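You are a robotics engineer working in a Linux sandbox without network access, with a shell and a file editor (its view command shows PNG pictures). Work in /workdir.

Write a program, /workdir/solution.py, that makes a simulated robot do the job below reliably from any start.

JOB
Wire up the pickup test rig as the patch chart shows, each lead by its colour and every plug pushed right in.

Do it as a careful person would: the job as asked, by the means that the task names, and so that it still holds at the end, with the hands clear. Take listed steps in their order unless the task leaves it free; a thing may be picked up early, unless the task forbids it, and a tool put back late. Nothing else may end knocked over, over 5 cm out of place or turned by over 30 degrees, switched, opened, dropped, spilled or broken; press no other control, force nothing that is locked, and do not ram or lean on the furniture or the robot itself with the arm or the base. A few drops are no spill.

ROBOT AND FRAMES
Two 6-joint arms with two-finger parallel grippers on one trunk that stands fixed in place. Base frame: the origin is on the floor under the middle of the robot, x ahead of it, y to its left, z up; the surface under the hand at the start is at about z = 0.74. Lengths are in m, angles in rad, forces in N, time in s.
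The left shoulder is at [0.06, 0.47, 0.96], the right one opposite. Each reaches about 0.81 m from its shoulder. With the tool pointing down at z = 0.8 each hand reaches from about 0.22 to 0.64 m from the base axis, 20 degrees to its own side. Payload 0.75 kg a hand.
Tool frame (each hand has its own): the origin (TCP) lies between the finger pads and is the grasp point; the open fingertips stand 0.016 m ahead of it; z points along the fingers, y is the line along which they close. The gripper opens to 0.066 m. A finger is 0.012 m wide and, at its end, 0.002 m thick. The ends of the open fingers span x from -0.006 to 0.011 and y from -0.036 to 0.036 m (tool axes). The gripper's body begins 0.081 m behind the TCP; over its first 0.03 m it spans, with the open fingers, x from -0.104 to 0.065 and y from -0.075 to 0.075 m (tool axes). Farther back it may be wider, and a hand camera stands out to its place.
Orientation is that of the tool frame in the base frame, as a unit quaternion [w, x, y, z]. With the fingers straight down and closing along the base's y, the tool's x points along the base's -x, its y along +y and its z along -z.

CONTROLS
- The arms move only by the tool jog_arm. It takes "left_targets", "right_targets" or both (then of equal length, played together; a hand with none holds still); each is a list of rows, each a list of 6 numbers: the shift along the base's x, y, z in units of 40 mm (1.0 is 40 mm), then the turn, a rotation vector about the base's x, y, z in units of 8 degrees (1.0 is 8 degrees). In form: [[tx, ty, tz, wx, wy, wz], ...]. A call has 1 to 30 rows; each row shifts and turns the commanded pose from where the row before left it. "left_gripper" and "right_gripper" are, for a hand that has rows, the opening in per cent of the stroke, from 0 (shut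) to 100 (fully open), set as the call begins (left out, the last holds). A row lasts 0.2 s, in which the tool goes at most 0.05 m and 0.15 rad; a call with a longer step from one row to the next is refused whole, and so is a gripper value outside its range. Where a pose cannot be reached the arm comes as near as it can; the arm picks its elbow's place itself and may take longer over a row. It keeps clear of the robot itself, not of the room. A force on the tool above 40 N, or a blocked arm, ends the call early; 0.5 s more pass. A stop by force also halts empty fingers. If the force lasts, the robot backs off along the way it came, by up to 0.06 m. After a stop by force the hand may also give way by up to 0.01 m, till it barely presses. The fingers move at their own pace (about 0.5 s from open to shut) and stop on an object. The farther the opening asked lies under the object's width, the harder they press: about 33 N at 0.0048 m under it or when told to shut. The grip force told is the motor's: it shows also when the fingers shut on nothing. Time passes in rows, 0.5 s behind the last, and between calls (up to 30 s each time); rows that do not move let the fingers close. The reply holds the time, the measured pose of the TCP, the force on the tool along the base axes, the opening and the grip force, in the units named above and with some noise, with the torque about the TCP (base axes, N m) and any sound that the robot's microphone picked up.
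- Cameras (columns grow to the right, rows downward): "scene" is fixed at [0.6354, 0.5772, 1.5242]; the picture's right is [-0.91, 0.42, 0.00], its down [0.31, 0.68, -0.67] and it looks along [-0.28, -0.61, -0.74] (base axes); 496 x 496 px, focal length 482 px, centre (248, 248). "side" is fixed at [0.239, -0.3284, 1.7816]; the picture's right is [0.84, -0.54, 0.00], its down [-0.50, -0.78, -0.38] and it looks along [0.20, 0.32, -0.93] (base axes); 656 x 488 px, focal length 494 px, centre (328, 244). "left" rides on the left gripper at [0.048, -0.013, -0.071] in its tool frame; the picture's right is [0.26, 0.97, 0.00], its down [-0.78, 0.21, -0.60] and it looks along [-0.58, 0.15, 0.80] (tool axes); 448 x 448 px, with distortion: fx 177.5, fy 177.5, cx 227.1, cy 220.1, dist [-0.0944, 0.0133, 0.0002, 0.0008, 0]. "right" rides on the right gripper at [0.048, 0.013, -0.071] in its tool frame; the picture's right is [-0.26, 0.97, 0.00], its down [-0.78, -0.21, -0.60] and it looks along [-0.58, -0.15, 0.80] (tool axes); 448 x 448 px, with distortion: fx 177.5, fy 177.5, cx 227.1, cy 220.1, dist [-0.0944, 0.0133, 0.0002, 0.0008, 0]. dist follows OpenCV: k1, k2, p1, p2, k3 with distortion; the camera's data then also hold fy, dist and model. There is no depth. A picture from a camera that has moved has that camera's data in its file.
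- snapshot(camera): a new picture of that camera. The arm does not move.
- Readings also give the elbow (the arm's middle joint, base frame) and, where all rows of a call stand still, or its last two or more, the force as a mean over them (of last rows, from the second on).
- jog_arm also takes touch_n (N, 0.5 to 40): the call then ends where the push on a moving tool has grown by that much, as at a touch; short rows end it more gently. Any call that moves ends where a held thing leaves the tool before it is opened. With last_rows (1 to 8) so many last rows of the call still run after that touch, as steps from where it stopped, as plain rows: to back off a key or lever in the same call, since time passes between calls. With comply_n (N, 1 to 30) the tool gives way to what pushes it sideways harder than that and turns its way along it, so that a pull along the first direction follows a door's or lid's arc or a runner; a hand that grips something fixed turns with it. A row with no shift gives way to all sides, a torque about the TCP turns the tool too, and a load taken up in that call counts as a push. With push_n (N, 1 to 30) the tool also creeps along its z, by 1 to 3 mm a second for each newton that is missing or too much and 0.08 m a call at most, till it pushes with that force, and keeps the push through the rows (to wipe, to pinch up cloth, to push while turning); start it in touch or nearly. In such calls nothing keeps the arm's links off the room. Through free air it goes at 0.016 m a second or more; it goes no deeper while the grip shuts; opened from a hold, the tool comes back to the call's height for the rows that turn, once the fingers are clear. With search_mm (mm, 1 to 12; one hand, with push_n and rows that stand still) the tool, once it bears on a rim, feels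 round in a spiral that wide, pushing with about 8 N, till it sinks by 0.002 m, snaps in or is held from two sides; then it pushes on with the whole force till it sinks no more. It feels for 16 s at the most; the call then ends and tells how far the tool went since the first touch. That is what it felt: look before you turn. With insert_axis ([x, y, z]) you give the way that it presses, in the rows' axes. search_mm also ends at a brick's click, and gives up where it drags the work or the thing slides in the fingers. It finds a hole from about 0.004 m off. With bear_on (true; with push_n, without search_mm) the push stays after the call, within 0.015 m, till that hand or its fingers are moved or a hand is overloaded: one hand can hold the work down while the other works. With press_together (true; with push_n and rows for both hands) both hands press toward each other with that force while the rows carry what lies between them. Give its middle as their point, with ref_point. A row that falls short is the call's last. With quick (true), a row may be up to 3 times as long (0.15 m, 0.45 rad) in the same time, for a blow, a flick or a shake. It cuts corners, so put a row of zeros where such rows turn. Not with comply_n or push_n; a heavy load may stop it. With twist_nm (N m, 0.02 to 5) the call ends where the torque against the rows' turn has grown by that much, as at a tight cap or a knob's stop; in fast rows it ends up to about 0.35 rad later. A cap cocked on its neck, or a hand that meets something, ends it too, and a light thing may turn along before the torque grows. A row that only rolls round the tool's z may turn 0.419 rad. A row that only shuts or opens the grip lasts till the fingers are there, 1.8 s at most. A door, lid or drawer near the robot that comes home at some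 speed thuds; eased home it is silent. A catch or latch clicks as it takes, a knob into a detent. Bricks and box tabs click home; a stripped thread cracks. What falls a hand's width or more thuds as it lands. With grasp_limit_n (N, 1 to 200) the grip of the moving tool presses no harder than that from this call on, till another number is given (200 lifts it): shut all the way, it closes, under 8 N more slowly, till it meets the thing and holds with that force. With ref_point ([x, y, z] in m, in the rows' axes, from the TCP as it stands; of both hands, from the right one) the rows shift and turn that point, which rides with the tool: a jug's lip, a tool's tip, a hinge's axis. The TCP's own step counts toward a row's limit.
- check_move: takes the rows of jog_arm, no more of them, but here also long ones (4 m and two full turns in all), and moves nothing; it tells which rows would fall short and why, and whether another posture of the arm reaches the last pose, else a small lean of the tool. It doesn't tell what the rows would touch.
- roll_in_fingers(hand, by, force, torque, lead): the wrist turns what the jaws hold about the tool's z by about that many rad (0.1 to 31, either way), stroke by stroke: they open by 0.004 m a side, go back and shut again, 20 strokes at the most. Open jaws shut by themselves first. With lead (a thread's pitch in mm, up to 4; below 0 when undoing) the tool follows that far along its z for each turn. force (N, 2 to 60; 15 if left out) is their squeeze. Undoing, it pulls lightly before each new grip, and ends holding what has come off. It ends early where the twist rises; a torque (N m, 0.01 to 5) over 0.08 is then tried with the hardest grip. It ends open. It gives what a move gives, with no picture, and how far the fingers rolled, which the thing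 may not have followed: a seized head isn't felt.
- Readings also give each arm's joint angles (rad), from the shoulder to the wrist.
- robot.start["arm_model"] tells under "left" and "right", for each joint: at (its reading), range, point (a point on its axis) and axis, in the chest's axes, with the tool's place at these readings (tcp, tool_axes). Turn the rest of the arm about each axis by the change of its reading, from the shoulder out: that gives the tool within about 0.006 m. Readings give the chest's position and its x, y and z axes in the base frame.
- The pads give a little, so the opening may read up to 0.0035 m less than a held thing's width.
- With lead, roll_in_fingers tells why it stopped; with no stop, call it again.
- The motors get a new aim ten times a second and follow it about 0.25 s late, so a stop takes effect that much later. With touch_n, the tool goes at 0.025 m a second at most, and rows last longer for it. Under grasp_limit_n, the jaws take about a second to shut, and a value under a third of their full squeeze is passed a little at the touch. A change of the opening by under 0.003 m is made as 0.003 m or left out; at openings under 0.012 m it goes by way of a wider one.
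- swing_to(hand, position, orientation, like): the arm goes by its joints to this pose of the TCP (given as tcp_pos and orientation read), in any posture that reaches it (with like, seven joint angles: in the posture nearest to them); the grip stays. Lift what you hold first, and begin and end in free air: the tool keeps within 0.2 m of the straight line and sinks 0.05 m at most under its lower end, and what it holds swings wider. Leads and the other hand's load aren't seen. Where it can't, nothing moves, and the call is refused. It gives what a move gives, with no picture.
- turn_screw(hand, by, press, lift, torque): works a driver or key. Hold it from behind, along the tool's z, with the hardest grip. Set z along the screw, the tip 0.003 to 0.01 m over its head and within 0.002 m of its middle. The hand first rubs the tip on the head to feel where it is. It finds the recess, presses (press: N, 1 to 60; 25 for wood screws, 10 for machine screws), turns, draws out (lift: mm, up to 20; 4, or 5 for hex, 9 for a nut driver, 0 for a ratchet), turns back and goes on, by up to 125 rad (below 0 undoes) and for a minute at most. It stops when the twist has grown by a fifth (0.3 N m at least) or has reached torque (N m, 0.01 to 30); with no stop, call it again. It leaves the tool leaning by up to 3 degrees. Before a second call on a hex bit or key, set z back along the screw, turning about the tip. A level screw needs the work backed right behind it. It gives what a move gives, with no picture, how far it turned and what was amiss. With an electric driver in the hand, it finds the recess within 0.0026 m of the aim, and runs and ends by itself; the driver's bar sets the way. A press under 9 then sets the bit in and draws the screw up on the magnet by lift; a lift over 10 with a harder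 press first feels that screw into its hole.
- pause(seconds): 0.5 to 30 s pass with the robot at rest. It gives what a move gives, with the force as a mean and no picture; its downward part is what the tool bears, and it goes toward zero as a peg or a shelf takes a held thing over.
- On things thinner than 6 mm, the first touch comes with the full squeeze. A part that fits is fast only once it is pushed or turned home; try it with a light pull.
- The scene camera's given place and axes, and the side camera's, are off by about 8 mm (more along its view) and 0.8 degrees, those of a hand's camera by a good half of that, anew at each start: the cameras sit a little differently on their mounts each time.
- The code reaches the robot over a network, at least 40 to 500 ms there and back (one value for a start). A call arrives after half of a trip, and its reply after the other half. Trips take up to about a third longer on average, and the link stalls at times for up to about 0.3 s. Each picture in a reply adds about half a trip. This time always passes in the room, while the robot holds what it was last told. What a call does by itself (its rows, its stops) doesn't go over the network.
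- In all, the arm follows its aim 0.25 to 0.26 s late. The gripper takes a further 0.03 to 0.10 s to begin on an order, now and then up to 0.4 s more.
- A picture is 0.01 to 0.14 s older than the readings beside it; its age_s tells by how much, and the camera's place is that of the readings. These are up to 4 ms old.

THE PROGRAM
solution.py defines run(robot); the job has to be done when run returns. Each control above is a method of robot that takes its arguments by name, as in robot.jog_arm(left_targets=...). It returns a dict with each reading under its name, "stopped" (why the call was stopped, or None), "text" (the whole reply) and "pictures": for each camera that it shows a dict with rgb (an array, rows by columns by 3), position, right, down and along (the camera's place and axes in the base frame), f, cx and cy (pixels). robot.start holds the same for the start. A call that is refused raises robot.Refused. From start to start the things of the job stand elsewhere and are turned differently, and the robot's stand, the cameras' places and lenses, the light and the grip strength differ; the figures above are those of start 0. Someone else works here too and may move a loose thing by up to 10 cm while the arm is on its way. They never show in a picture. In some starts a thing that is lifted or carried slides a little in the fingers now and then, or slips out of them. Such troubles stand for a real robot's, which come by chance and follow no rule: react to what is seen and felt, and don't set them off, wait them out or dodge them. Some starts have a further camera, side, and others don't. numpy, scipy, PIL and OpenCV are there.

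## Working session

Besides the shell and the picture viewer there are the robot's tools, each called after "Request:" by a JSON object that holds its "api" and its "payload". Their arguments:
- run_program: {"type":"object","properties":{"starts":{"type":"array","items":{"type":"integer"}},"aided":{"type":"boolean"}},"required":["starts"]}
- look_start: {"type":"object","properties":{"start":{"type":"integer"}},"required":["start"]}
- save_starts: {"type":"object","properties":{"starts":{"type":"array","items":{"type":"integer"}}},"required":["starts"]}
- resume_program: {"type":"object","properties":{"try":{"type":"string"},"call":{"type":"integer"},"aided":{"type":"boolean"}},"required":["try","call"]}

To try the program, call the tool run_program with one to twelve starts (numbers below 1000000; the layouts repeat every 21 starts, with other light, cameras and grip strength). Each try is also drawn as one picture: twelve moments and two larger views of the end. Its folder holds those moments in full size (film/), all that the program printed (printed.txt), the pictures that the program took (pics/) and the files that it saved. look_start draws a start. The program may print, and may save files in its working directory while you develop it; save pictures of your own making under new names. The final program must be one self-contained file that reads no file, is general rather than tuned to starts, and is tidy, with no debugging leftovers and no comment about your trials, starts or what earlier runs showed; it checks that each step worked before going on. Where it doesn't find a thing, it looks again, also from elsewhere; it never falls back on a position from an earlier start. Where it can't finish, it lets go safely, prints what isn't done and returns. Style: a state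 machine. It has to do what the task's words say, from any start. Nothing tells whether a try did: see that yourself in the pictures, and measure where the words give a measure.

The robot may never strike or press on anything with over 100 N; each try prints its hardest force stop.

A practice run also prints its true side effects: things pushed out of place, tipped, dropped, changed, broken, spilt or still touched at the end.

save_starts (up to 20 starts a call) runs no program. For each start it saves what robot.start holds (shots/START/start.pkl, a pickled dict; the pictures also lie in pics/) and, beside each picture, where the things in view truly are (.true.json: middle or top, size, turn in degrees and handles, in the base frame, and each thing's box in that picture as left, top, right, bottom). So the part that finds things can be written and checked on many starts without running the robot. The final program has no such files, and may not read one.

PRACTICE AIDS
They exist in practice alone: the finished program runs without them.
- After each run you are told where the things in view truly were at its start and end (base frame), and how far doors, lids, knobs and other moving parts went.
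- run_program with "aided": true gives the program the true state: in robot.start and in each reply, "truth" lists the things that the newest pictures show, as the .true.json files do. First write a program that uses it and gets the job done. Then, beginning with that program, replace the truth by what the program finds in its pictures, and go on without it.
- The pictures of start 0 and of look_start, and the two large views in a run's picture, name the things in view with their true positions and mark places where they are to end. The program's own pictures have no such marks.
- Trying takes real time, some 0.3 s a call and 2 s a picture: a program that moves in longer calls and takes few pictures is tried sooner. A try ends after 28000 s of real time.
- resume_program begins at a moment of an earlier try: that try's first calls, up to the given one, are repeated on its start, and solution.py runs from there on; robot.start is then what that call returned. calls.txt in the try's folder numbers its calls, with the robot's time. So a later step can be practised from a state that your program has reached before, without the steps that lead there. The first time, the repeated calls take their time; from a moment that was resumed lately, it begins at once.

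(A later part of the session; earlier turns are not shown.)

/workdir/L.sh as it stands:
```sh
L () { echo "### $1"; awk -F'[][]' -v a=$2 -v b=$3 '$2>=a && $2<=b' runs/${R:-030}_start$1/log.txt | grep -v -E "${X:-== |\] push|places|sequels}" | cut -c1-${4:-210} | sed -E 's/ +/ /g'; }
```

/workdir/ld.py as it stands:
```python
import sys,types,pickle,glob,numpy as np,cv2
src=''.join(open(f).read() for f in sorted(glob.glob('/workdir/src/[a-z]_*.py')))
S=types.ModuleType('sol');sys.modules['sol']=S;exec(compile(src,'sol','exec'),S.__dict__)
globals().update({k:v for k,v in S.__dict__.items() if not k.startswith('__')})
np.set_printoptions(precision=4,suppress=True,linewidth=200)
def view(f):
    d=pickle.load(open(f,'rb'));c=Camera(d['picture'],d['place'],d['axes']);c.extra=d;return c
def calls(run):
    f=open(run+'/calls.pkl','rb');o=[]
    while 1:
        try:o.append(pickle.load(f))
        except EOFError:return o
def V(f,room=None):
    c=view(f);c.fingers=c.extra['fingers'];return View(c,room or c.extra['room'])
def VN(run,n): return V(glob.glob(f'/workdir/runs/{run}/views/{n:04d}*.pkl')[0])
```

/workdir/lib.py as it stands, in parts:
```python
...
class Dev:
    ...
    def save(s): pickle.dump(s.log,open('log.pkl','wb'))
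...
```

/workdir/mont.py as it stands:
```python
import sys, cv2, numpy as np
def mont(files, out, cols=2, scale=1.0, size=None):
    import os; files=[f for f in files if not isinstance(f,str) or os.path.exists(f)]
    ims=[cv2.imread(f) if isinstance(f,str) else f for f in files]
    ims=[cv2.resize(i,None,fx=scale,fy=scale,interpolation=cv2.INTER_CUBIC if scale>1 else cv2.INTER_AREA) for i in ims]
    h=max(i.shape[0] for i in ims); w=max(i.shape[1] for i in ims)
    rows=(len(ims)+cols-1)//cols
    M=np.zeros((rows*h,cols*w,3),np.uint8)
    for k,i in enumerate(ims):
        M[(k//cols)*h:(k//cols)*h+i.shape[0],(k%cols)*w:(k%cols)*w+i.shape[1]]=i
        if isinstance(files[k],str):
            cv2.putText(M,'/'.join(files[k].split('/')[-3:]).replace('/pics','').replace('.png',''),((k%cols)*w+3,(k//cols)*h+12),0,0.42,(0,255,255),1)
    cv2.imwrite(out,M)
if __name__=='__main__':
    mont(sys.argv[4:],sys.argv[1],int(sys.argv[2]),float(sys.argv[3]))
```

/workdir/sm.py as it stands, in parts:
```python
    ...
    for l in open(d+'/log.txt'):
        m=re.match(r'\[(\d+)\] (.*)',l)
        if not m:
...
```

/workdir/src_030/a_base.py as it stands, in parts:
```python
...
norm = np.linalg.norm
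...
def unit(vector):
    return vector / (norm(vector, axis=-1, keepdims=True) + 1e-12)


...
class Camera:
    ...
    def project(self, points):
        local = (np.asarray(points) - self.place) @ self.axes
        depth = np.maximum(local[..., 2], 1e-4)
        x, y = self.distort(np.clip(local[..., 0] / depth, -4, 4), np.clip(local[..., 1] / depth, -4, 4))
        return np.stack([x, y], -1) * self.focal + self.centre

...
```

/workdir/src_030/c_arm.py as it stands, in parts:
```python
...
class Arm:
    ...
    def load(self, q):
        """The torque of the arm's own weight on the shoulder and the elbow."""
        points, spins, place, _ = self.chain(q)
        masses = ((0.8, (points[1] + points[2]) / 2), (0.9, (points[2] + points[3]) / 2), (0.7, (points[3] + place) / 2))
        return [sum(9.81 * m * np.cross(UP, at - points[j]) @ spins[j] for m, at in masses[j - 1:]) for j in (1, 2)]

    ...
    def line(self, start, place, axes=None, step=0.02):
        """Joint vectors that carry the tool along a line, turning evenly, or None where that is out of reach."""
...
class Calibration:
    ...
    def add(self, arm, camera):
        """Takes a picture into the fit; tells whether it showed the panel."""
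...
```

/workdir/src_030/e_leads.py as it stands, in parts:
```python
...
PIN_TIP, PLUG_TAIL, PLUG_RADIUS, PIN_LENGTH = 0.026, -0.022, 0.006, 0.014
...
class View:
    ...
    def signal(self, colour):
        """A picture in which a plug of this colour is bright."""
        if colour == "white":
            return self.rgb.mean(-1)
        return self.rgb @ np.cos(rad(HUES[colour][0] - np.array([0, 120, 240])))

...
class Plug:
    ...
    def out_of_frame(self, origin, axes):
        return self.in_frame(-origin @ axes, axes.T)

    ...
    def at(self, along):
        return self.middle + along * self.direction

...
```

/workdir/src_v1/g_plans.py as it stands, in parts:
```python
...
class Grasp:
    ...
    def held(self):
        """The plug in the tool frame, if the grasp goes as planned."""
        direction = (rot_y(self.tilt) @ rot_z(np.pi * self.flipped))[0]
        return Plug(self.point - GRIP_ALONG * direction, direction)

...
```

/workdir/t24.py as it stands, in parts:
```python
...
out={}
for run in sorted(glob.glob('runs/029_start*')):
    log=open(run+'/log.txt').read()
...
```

```bash
cd /workdir && cat > lay.py <<'E'
import json,glob,numpy as np,cv2
col={'red':(0,0,255),'white':(160,160,160),'blue':(255,80,0),'green':(0,170,0),'yellow':(0,200,220),'purple':(200,0,160)}
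tiles=[]
names=set()
for s in range(21):
    th={}
    for f in glob.glob(f'shots/{s}/pics/*.true.json')+glob.glob(f'shots/{s+21}/pics/*.true.json')[:0]:
        for t in json.load(open(f))['things']: th[(t['name'],tuple(t['centre']))]=t
    im=np.full((230,400,3),255,np.uint8)
    P=lambda p:(int((0.6-p[1])*330),int((0.88-p[0])*330))
    for t in th.values():
        names.add(t['name'])
        c=col.get(t['name'].split()[0],(0,0,0))
        if 'plug' in t['name']: cv2.circle(im,P(t['centre']),3,c,-1)
        elif 'corners' in t: cv2.polylines(im,[np.array([P(p) for p in t['corners']])],True,c,1)
        elif 'size' in t and max(t['size'])>0.1:
            a=np.radians(t.get('yaw',0));R=np.array([[np.cos(a),-np.sin(a)],[np.sin(a),np.cos(a)]])
            cv2.polylines(im,[np.array([P(np.array(t['centre'][:2])+R@(np.array(k)*t['size'][:2]/2)) for k in ((1,1),(1,-1),(-1,-1),(-1,1))])],True,c,1)
    cv2.putText(im,str(s),(5,20),0,0.7,(0,0,0),2);cv2.rectangle(im,(0,0),(399,229),(0,0,0),1)
    cv2.line(im,P((0.175,0.6)),P((0.175,-0.6)),(0,0,0))
    tiles.append(im)
from mont import mont
mont(tiles,'/tmp/l.png',4);print(names)
E
python3 lay.py
```

```text
{'white patch lead', 'green plug', 'blue patch lead', 'green patch lead', 'purple patch lead', 'red patch lead', 'red plug', 'blue plug', 'yellow plug', 'purple plug', 'white plug', 'yellow patch lead'}
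```

View /tmp/m.png

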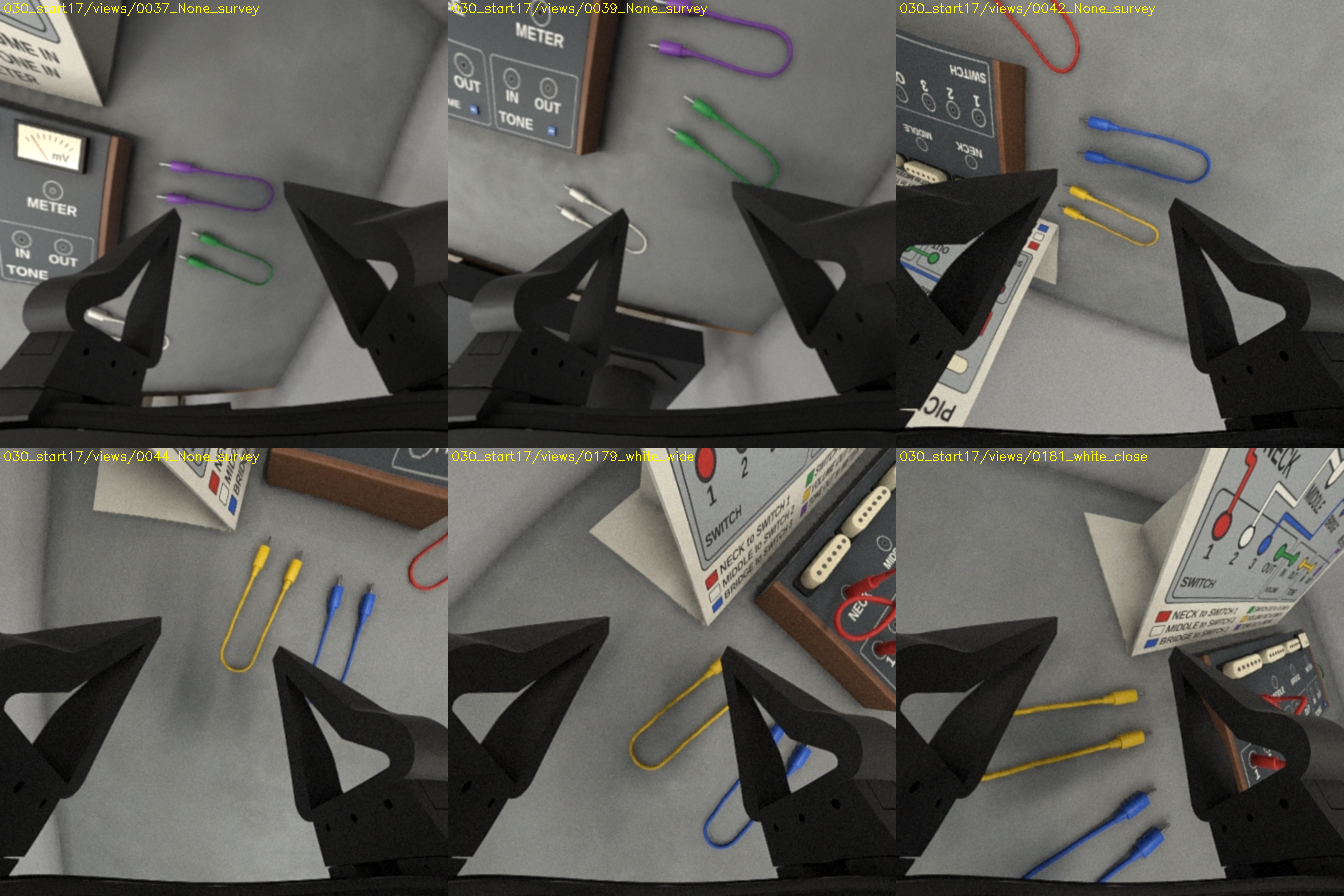

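View /tmp/l.png

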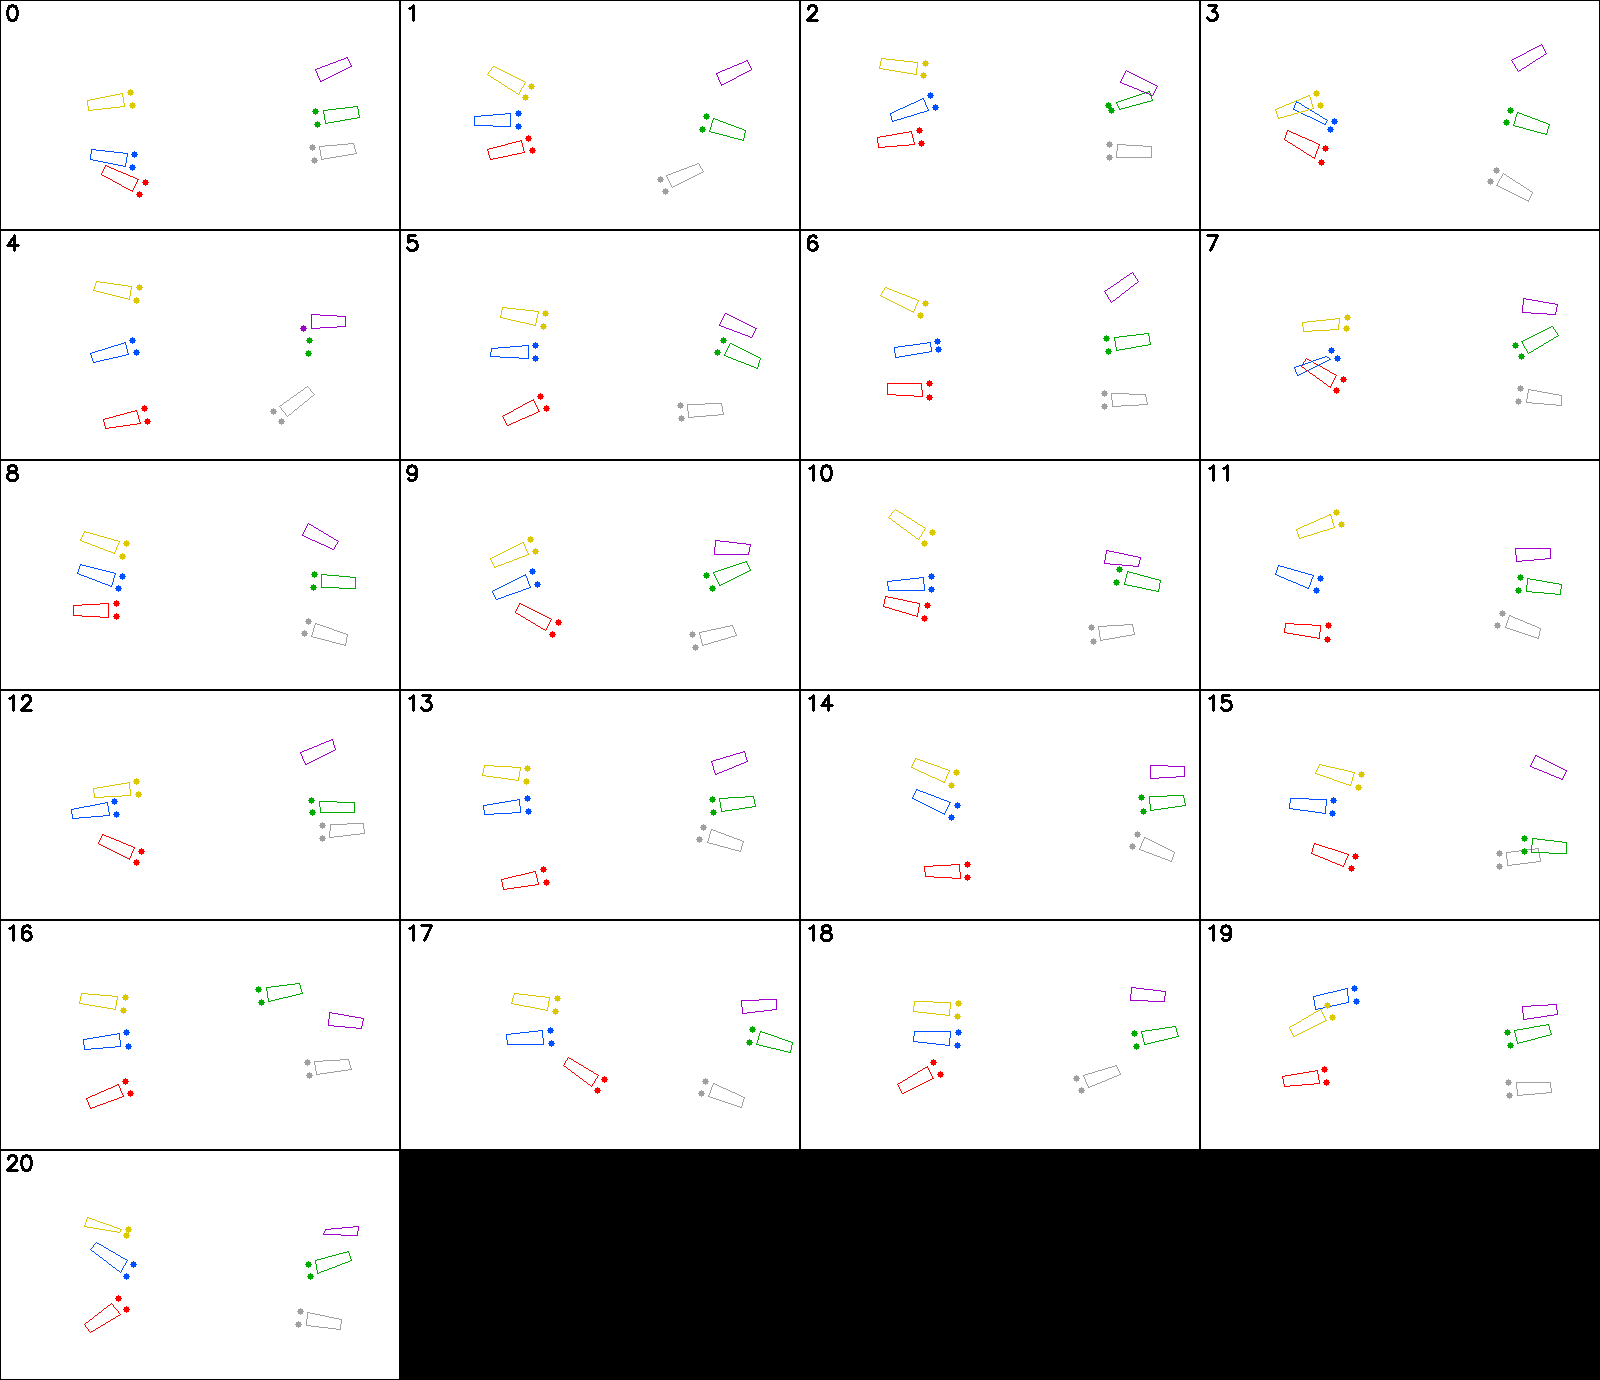

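```bash
cd /workdir && . L.sh; X='== |places|sequels' L 3 150 345 190 | grep -v -E "guesses|plugs|cords|hole|inhand"
```

```text
### 3
[150] peck [0. 0. 0.] 3 miss [-0.3 0.2 -0.3] at [-0.2 0.3 -2.9] toppled 0.0
[151] push 4 0 0.2 0 at [ 0.3 0.4 -4.6] rot [ 0.1 -0.1 0.2] [-5. 6. 6.] False 
[152] push 5 1 0.2 0 at [-0.2 1.1 -6.2] rot [-0.1 0.1 0. ] [-6. 7. 7.] False 
[152] PINERR right [-0.2 0.7 0. ] drift -0.1 learnt [0.6 0. 0. ] pecks 1
[153] push 9 1 0.5 0 at [-1.1 1. -9.6] rot [-0.3 0.4 0.2] [-5. 6. 11.] False 
[154] push 17 1 1.5 0 at [ -1.4 1.6 -10.8] rot [-1.3 -0. 0.6] [ 1. 1. 18.] False 
[155] push 19 3 2.4 2 at [ -1.1 1.3 -12.4] rot [-0.6 0.8 0.8] [-6. 4. 20.] False 
[156] push 20 3 2.7 3 at [ -2.1 1.4 -14.7] rot [-0.4 -0. 0.6] [-3. -0. 19.] False 
[157] push 22 3 4.3 4 at [ -1.8 1.2 -18.3] rot [-0.5 0.4 0.9] [-8. 0. 21.] True 
[158] SNAP SWITCH 2 attempt 1
[161] standing 4.2
[164] standing 3.8
[171] REGRIP right 82 0.0106
[172] push 9 1 0.5 0 at [ -0. 1.1 -10.6] rot [-0.6 0.4 0.4] [-2. 3. 10.] False 
[173] push 17 1 1.0 0 at [ -0.7 1. -11.2] rot [-0.8 0.5 0.4] [-1. 3. 17.] False 
[174] push 19 3 1.7 2 at [ -1.9 0.9 -11.4] rot [-0.6 0.3 0.7] [-3. 2. 20.] False 
[175] push 20 3 3.2 3 at [ -1.8 1.1 -11.9] rot [-0.3 0.3 0.6] [-7. 1. 20.] False 
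[176] push 22 3 4.2 4 at [ -2.2 1.4 -12.4] rot [-0.7 0. 0.8] [-9. 0. 21.] False 
[177] push 24 3 4.8 4 at [ -2.4 1.2 -13.4] rot [-0.7 0.2 1.1] [-10. -2. 23.] False 
[178] STUCK SWITCH 2 attempt 1
[181] standing 4.5
[184] standing 4.2
[187] REGRIP right 82 0.011
[188] push 9 1 0.5 0 at [ 0.9 0.9 -9.7] rot [-0.3 0.3 0.3] [ 0. 3. 10.] False 
[189] push 17 1 1.3 0 at [ 0.2 0.9 -10.1] rot [-0.7 0.2 0.7] [-3. 3. 18.] False 
[190] push 19 3 2.1 2 at [ -0.4 1. -10.3] rot [-0.9 0.3 1. ] [-3. 2. 19.] False 
[191] push 20 3 3.2 3 at [ -0.6 1. -10.7] rot [-0.4 0.5 0.8] [-7. 2. 21.] False 
[192] push 22 3 4.2 4 at [ -0.9 1.1 -11.1] rot [-0.6 0. 1.1] [-7. -1. 23.] False 
[193] push 24 3 4.7 4 at [ -0.6 1.4 -11.9] rot [-0.2 0.1 1.1] [-10. 0. 24.] False 
[194] STUCK SWITCH 2 attempt 2
[197] standing 3.8
[202] plan 18 1.11 <[-119.3 107.1 -22.5] yaw -172 dip 41.5 s 0.90> right tilt 37 z [ 0.0349 0.2012 -0.9789] rest None
[206] measure <[-121.6 106.6 -20.2] yaw -171 dip 35.7 s 0.83> <[-121.4 105.9 -20.3] yaw -171 dip 37.7 s 0.83> shift [ 0.2 -0.1 -3.3] base [np.float64(0.62)]
[210] width 0.0106 31.9 passes 1 miss [-1.7 1.9 -0.5]
[212] way 0.24 yaw 7 [ 0.96 0.86 1.25 -1.18 0.69 1.67]
[218] peck [0. 0. 0.] 2 miss [-0.2 -0.2 0.6] at [ 1.1 -0. 0.7] toppled 0.0
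[219] push 4 0 0.2 0 at [1.3 0.3 0.4] rot [-0.4 -0.5 -0.3] [-1. -2. 7.] False 
[222] peck [-1.7 0. 0. ] 4 miss [ 0.8 -0.5 -0.2] at [-0.3 0.5 0.4] toppled 0.0
[223] push 4 0 0.2 0 at [-0.5 0.6 0.3] rot [ 0.1 -0.6 -0.3] [3. 2. 8.] False 
[225] peck [ 1.7 -0. 0. ] 5 miss [-0.1 -0.8 -0.1] at [2.6 0.6 0.4] toppled 0.0
[226] push 4 0 0.2 0 at [2.6 0.9 0.1] rot [-0.4 -0.6 -0. ] [0. 1. 8.] False 
[228] peck [-3.4 0. 0. ] 6 miss [-0.6 0. 0.4] at [-2.3 -1. 0.1] toppled 0.0
[229] push 4 0 0.2 0 at [-2.3 -0.9 -0.1] rot [ 0. -0.4 -0.2] [5. 4. 5.] False 
[231] peck [0.6 1.5 0. ] 7 miss [0.6 0.4 0.2] at [0.4 1.8 0.2] toppled 0.0
[232] push 4 0 0.2 0 at [ 0.4 2.1 -0.3] rot [ 0.1 -0.5 -0.3] [3. 2. 8.] False 
[234] peck [-0.6 -1.5 0. ] 8 miss [ 1. 0.1 -0.5] at [-1.1 -1.8 -0.5] toppled 0.0
[235] push 4 0 0.2 0 at [-1.7 -1.5 -0.8] rot [-0.2 -0.7 -0.3] [5. 5. 7.] False 
[237] peck [ 3.4 -0. 0. ] 9 miss [-0.4 -0.4 1.3] at [ 4.9 0.2 -0.6] toppled 0.0
[238] push 4 0 0.2 0 at [ 5.2 0.6 -1. ] rot [-0.4 -0.7 -0.3] [4. 5. 7.] False 
[239] push 5 1 0.2 0 at [ 2.2 0.3 -2.1] rot [ 0.5 0.7 -0.4] [7. 9. 2.] False 
[240] push 7 1 1.1 1 at [ 0.2 0.8 -3.9] rot [-0.1 0.2 -0.2] [-0. 7. 5.] False 
[241] push 8 1 1.6 1.5 at [-0.8 0.6 -6.6] rot [ 0.2 0.5 -0.2] [0. 8. 5.] False 
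[241] PINERR right [2. 0.5 0. ] drift -5.9 learnt [ 0.6 -0.2 0.1] pecks 7
[242] push 9 1 1.8 0 at [ -5.1 -0.1 -15.5] rot [-0.2 0.8 -0.6] [ 2. 10. 2.] False 
[243] push 17 1 3.4 0 at [ -0.3 -3. -16. ] rot [ 1. -0. -1.] [ 3. 12. 11.] False 
[244] push 19 3 3.8 2 at [ 5.5 -12.4 -16.1] rot [ 0.6 0.1 -2. ] [ 8. 10. 12.] False 
[245] push 20 3 1.0 3 at [ -0.1 -6.7 -16.1] rot [ 1.5 0.6 -2.7] [ 6. 7. 16.] False 
[246] push 22 3 4.3 4 at [ 5.3 -14.4 -16.4] rot [ 0.3 0.3 -3. ] [ 1. 8. 17.] False 
[247] push 24 3 1.1 4 at [ -1.1 -8.3 -16.3] rot [ 1.2 0.3 -3.2] [ 5. 5. 22.] False 
[248] STUCK MIDDLE attempt 1
[251] standing 0.3
[254] standing 0
[254] SEATED SWITCH 2 attempt 3
[257] standing 3.8
[260] REGRIP right 7 0.0
[260] SETBACK white the plug is not in its socket
[268] SETBACK white found no way to take the plug
[280] plan 39 3.43 <[ 16.9 116.8 27.6] yaw 61 dip 3.4 s 0.65> right tilt 52 z [ 0.2306 0.7327 -0.6404] rest None
[284] measure <[ 16.1 115.3 27.5] yaw 60 dip 2.4 s 0.65> <[ 16.1 115.2 27.1] yaw 62 dip 2.4 s 0.65> shift [-1.7 0.2 0.5] base [np.float64(0.61)]
[289] width 0.0023 31.9 passes 2 miss [ 0.6 0.7 -0.1]
[289] SETBACK white the fingers missed the plug
[304] plan 10 1.84 <[22.8 47.3 8.7] yaw -38 dip 38.4 s 0.80> right tilt 42 z [ 0.4656 0.2884 -0.8367] rest None
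[310] measure <[14.8 49.1 7.6] yaw -16 dip 33.7 s 0.67> <[14.8 49.8 7.3] yaw -16 dip 34.5 s 0.67> shift [-5.3 6.2 2.3] base [np.float64(0.64)]
[310] SETBACK white the plug is not where it was
[329] SETBACK white found no way to take the plug
[333] plan 16 1.42 <[ 10.6 258.4 -36. ] yaw -100 dip 0.0 s 0.95> left tilt 42 z [-0.1169 -0.6588 -0.7431] rest None
[337] measure <[ 11.3 257.5 -34.3] yaw -100 dip -5.4 s 0.93> <[ 11.3 257.6 -34.2] yaw -99 dip -5.4 s 0.93> shift [ 0.7 -0.8 -1.8] base [np.float64(0.68)]
[342] width 0.011 32.7 passes 2 miss [2.7 1.5 1.9]
[343] SETBACK blue the plug lies badly in the fingers
```

```bash
cd /workdir && cat > t30.py <<'E'
from ld import *
import re
from mont import mont
S.say=lambda *a:None
rows=[]
for d in sorted(glob.glob('runs/030_start*')+glob.glob('runs/029_start*')):
    L=open(d+'/log.txt').read().split('\n');cur=None
    for l in L:
        m=re.match(r'\[(\d+)\] (.*)',l)
        if not m: continue
        n,x=int(m[1]),m[2]
        num=lambda s:[float(v) for v in re.findall(r'-?\d+\.?\d*(?:e-?\d+)?',s)]
        if x.startswith('== aim'): cur=dict(run=d[5:],aim=n,colour=x.split()[2],pecks=[],floors=[])
        elif cur is None: continue
        elif x.startswith('hole'): cur['view']=n;cur['hole']=num(x)
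        elif x.startswith('inhand') and 'inhand' not in cur: cur['inhand']=num(x)
        elif x.startswith('peck'): cur['pecks'].append(num(x.split(' at ')[1])[:3])
        elif x.startswith('push 4'): cur['floors'].append(num(x.split(' at ')[1])[:3])
        elif x.startswith('PINERR'): cur['err']=num(x)
        elif x.startswith(('SNAP','STUCK','SETBACK')):
            if 'err' in cur: cur['end']=x[:30];rows.append(cur)
            cur=None
pickle.dump(rows,open('/tmp/ins.pkl','wb'));print(len(rows))
ims=[]
for r in [r for r in rows if len(r['pecks'])>5][:16]+rows[:8]:
    c=view(glob.glob(f"runs/{r['run']}/views/{r['view']:04d}*.pkl")[0])
    l,job,_=pickle.load(open(f"runs/{r['run']}/ck/{r['aim']}.pkl",'rb'))
    p=job.held.out_of_frame(*c.extra['pose']);px=c.project(p.at(0.01)).astype(int)
    im=cv2.resize(c.rgb[px[1]-40:px[1]+50,px[0]-28:px[0]+28,::-1],None,fx=3.5,fy=3.5,interpolation=cv2.INTER_CUBIC)
    t=((c.project(p.at(PIN_TIP))-(px-(28,40))+0.5)*3.5).astype(int);cv2.line(im,(t[0]+20,t[1]),(t[0]+40,t[1]),(0,255,255),1)
    cv2.putText(im,f"{r['run'][:3]}.{r['run'][9:]} {r['err'][0]} {r['err'][1]} x{len(r['pecks'])}",(2,12),0,0.45,(0,255,255),1)
    ims.append(im)
mont(ims,'/tmp/m.png',8)
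E
python3 t30.py
```

```text
168
```

View /tmp/m.png

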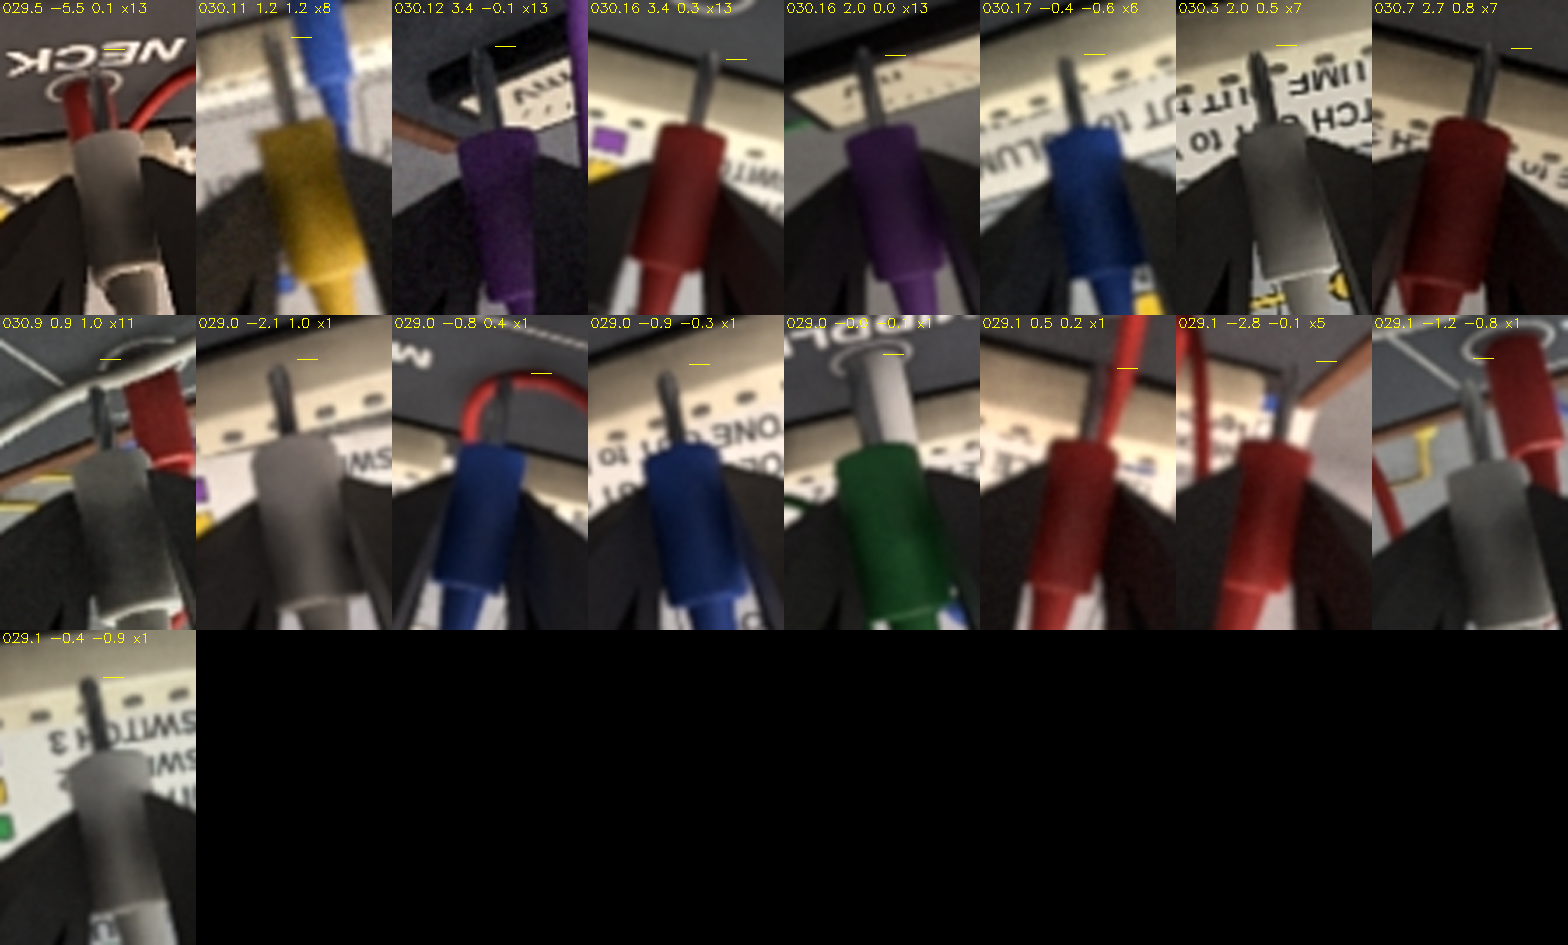

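```bash
cd /workdir && cat > t31.py <<'E'
from ld import *
import re
from mont import mont
S.say=lambda *a:None
rows=pickle.load(open('/tmp/ins.pkl','rb'))
ims=[]
for r in [r for r in rows if len(r['pecks'])>5][:8]:
    fs=sorted(glob.glob(f"runs/{r['run']}/views/*shut.pkl"));fs=[f for f in fs if int(f.split('/')[-1][:4])<r['view']][-1]
    l,job,_=pickle.load(open(f"runs/{r['run']}/ck/{r['aim']}.pkl",'rb'))
    print(r['run'],r['aim'],r['colour'],job.socket,job.planner.anchor,'tilt',np.degrees(job.grasp.tilt).round(),r['inhand'],r['floors'][0],[p[:2] for p in r['pecks']][-3:])
    for f in (fs,glob.glob(f"runs/{r['run']}/views/{r['view']:04d}*.pkl")[0]):
        c=view(f)
        p=job.held.out_of_frame(*c.extra['pose']);px=c.project(p.at(0.003)).round().astype(int)
        im=cv2.resize(c.rgb[px[1]-45:px[1]+50,px[0]-24:px[0]+24,::-1],None,fx=4,fy=4,interpolation=cv2.INTER_CUBIC)
        for a in (PIN_TIP,0.012,-0.012):
            e=p.at(a)+(0.006 if a<0.02 else 0)*unit(np.cross(np.cross(p.direction,c.place-p.middle),p.direction))
            t=((c.project(e)-(px-(24,45))+0.5)*4).astype(int);cv2.line(im,(t[0]+10,t[1]),(t[0]+60,t[1]),(0,255,255),1)
        cv2.putText(im,f"{r['run'][:3]}.{r['run'][9:]} {r['err'][0]} x{len(r['pecks'])}",(2,12),0,0.45,(0,255,255),1)
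        ims.append(im)
mont(ims,'/tmp/m.png',8)
E
python3 t31.py
```

```text
029_start5 190 white SWITCH 2 MIDDLE tilt 42.0 [0.0, 0.4, 0.1, 0.0, 0.0109] [-0.3, 0.4, 0.1] [[-1.8, -2.0], [5.6, 0.1], [-3.9, 0.2]]
030_start11 555 yellow VOLUME OUT TONE IN tilt 22.0 [0.92, 0.7, -0.1, 0.0, 0.0112] [0.8, 0.2, -0.2] [[0.7, -0.2], [4.1, 1.4], [0.8, 1.6]]
030_start12 362 purple METER None tilt 42.0 [0.84, -1.2, -0.3, 0.0, 0.0109] [-0.4, 0.9, -2.6] [[3.9, 2.3], [-1.7, -1.6], [6.5, -0.4]]
030_start16 63 red NECK None tilt 42.0 [0.85, -0.1, 0.1, -0.0, 0.0107] [0.8, 0.1, -1.0] [[2.9, 1.2], [-2.4, -1.3], [5.5, -0.3]]
030_start16 346 purple METER None tilt 42.0 [0.89, -0.1, -0.1, 0.0, 0.0107] [1.0, 0.7, -0.5] [[3.1, 0.9], [-2.4, -1.2], [4.5, 0.5]]
030_start17 272 blue BRIDGE SWITCH 3 tilt 42.0 [0.92, -0.4, -0.2, 0.0, 0.0104] [-0.4, -1.2, -0.7] [[-2.9, 0.6], [0.7, 2.0], [-0.2, -0.6]]
030_start3 213 white MIDDLE SWITCH 2 tilt 37.0 [0.0, 0.4, 0.1, -0.0, 0.0106] [1.3, 0.3, 0.4] [[0.4, 1.8], [-1.1, -1.8], [4.9, 0.2]]
030_start7 67 red NECK None tilt 42.0 [0.82, -0.2, -0.7, -0.0, 0.0109] [0.7, 1.4, -1.4] [[0.7, 1.4], [-0.6, -1.7], [3.8, 0.2]]
```

View /tmp/m.png

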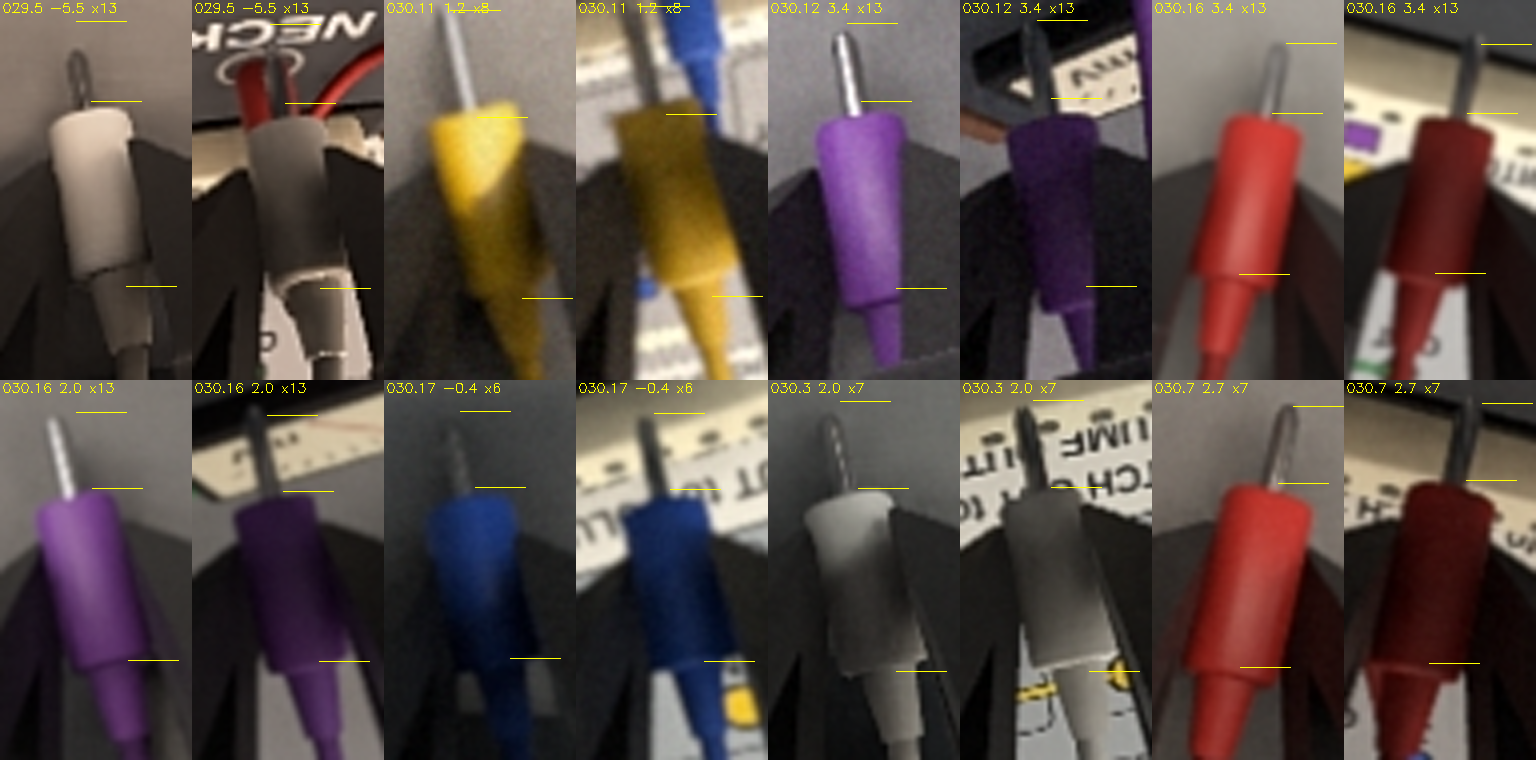

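```bash
cd /workdir && cat > t32.py <<'E'
from ld import *
import re
S.say=lambda *a:None
rows=pickle.load(open('/tmp/ins.pkl','rb'))
def pin_length(v,colour,p):
    c=v.camera
    sight=unit(p.at(0.018)-c.place);side=unit(np.cross(sight,p.direction));ahead=np.cross(side,sight)
    s=np.arange(-0.008,0.018,0.00025)[:,None,None];u=np.arange(-0.005,0.00501,0.00025)[None,:,None]
    pts=p.at(0.012)+s*ahead+u*side
    px=c.project(pts).T[::-1]
    grey=np.log(map_coordinates(v.rgb.mean(-1),px,order=1).T+8)
    sig=map_coordinates(v.signal(colour),px,order=1).T
    best=None
    for k in range(-4,5):
        mid=20+k
        core=grey[:,mid-5:mid+6];l=grey[:,mid-12:mid-9].mean(1);r=grey[:,mid+10:mid+13].mean(1)
        dev=core-(l[:,None]+(r-l)[:,None]*np.linspace(0.27,0.73,11))
        pat=dev[52:68].mean(0)
        st=norm(pat)
        if best is None or st>best[0]: best=(st,dev@pat/st**2)
    st,prof=best
    prof=np.clip(prof,-0.3,1.3)
    cum=np.cumsum(prof[60:]-0.5);tip=60+cum.argmax()+0.5
    rim=sig[:,8:33] if colour=='white' else sig[:,6:35]
    pr=np.r_[np.median(np.c_[sig[:,7:12],sig[:,29:34]],1)]
    g=-np.gradient(pr);k=g[20:60].argmax()+20;w=np.maximum(g[k-4:k+5],0)**2;edge=k+(w@np.arange(-4,5))/w.sum()
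    def appar(q): 
        d=unit(q-c.place);return ((p.at(0.012)-c.place)@sight/(d@sight)*d+c.place-p.at(0.012))@ahead
    pred=appar(p.at(PIN_TIP))-appar(p.at(0.012)+0.0045*unit(np.cross(np.cross(p.direction,-sight),p.direction)))
    return (tip-edge)*0.25-pred*1000,st,np.std(prof[52:68])
out=[]
for r in rows:
    fs=sorted(glob.glob(f"runs/{r['run']}/views/*shut.pkl"));fs=[f for f in fs if int(f.split('/')[-1][:4])<r['view']][-1]
    l,job,_=pickle.load(open(f"runs/{r['run']}/ck/{r['aim']}.pkl",'rb'))
    o=[]
    for f in (fs,glob.glob(f"runs/{r['run']}/views/{r['view']:04d}*.pkl")[0]):
        v=V(f);o+=pin_length(v,r['colour'],job.held.out_of_frame(*v.camera.extra['pose']))
    # where the commanded tip was when it went in, plus the learnt offset
    out.append((r['pecks'][-1][0]-r['err'][4],r['err'][0]-r['err'][4],len(r['pecks']),np.degrees(job.grasp.tilt),*o))
out=np.array(out);np.save('/tmp/pl.npy',out)
E
python3 t32.py; python3 - <<'E'
import numpy as np,cv2
o=np.load('/tmp/pl.npy');np.set_printoptions(precision=2,suppress=True,linewidth=200)
for nm,k in(('shut',4),('hover',7)):
  for th in (0,0.7,1.2,2):
    m=(o[:,k+1]>th)&(o[:,k+2]<0.3)&(abs(o[:,k])<4)
    print(nm,th,m.sum(),'corr',np.corrcoef(o[m,k],o[m,0])[0,1].round(2),np.corrcoef(o[m,k],o[m,1])[0,1].round(2),'sd',o[m,0].std().round(2),o[m,1].std().round(2),o[m,k].mean().round(2),o[m,k].std().round(2))
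print(o[o[:,2]>3])
E
```

```text
shut 0 151 corr 0.14 0.15 sd 1.44 1.4 -1.4 1.13
shut 0.7 93 corr 0.2 0.24 sd 1.32 1.35 -1.53 1.01
shut 1.2 26 corr -0.01 0.07 sd 1.01 1.17 -1.28 1.0
shut 2 0 corr nan nan sd nan nan nan nan
hover 0 113 corr 0.08 0.16 sd 1.45 1.43 -0.93 1.38
hover 0.7 94 corr 0.02 0.07 sd 1.48 1.44 -1.05 1.34
hover 1.2 70 corr -0.06 -0.03 sd 1.59 1.52 -1.36 1.31
hover 2 46 corr 0.01 -0.01 sd 1.48 1.38 -1.24 1.31
[[-1.   -2.7   5.   37.   -2.37  0.87  0.19 -4.62  1.55  0.38]
 [-4.4  -6.   13.   42.   -3.01  0.89  0.26 -0.24  0.66  0.3 ]
 [-0.2  -1.4   4.   32.   -3.73  1.25  0.25 -0.33  3.37  0.05]
 [-2.2  -2.9   5.   42.   -1.47  0.97  0.09 -0.83  1.59  0.12]
 [-4.9  -5.6   4.   37.   -3.96  0.84  0.31 -4.23  0.65  0.49]
 [-1.4  -1.    8.   22.   -2.65  1.03  0.08 -1.5   2.39  0.1 ]
 [ 4.9   1.8  13.   42.   -0.59  1.06  0.06  2.03  0.65  0.72]
 [-4.4  -5.5   4.   42.   -1.08  0.46  0.11 -1.81  1.24  0.26]
 [ 4.9   2.8  13.   42.    0.48  0.39  0.26 -1.45  1.9   0.03]
 [ 4.    1.5  13.   42.   -1.09  1.19  0.14 -1.35  2.6   0.04]
 [-2.9  -3.5   4.   37.   -1.09  1.38  0.13  0.19  1.66  0.01]
 [-1.3  -1.5   6.   42.   -2.36  0.59  0.25 -0.52  3.18  0.05]
 [ 4.3   1.4   7.   37.   -2.64  0.59  0.17 -4.92  3.45  0.07]
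 [ 3.2   2.1   7.   42.    0.57  0.7   0.17 -2.47  2.47  0.11]
 [-2.7  -2.9   4.   42.   -1.93  0.52  0.21 -2.09  3.27  0.05]
 [ 3.2   0.3  11.   42.   -2.42  0.53  0.41 -2.06  1.49  0.36]]
numpy/lib/_function_base_impl.py:571: RuntimeWarning: Mean of empty slice.
  avg = a.mean(axis, **keepdims_kw)
numpy/_core/_methods.py:136: RuntimeWarning: invalid value encountered in divide
  ret = um.true_divide(
numpy/lib/_function_base_impl.py:3057: RuntimeWarning: Degrees of freedom <= 0 for slice
  c = cov(x, y, rowvar, dtype=dtype)
numpy/lib/_function_base_impl.py:2914: RuntimeWarning: divide by zero encountered in divide
  c *= np.true_divide(1, fact)
numpy/lib/_function_base_impl.py:2914: RuntimeWarning: invalid value encountered in multiply
  c *= np.true_divide(1, fact)
numpy/_core/_methods.py:222: RuntimeWarning: Degrees of freedom <= 0 for slice
  ret = _var(a, axis=axis, dtype=dtype, out=out, ddof=ddof,
numpy/_core/_methods.py:180: RuntimeWarning: invalid value encountered in divide
  arrmean = um.true_divide(arrmean, div, out=arrmean,
numpy/_core/_methods.py:214: RuntimeWarning: invalid value encountered in scalar divide
  ret = ret.dtype.type(ret / rcount)
<stdin>:6: RuntimeWarning: Mean of empty slice.
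numpy/_core/_methods.py:144: RuntimeWarning: invalid value encountered in scalar divide
  ret = ret.dtype.type(ret / rcount)
```

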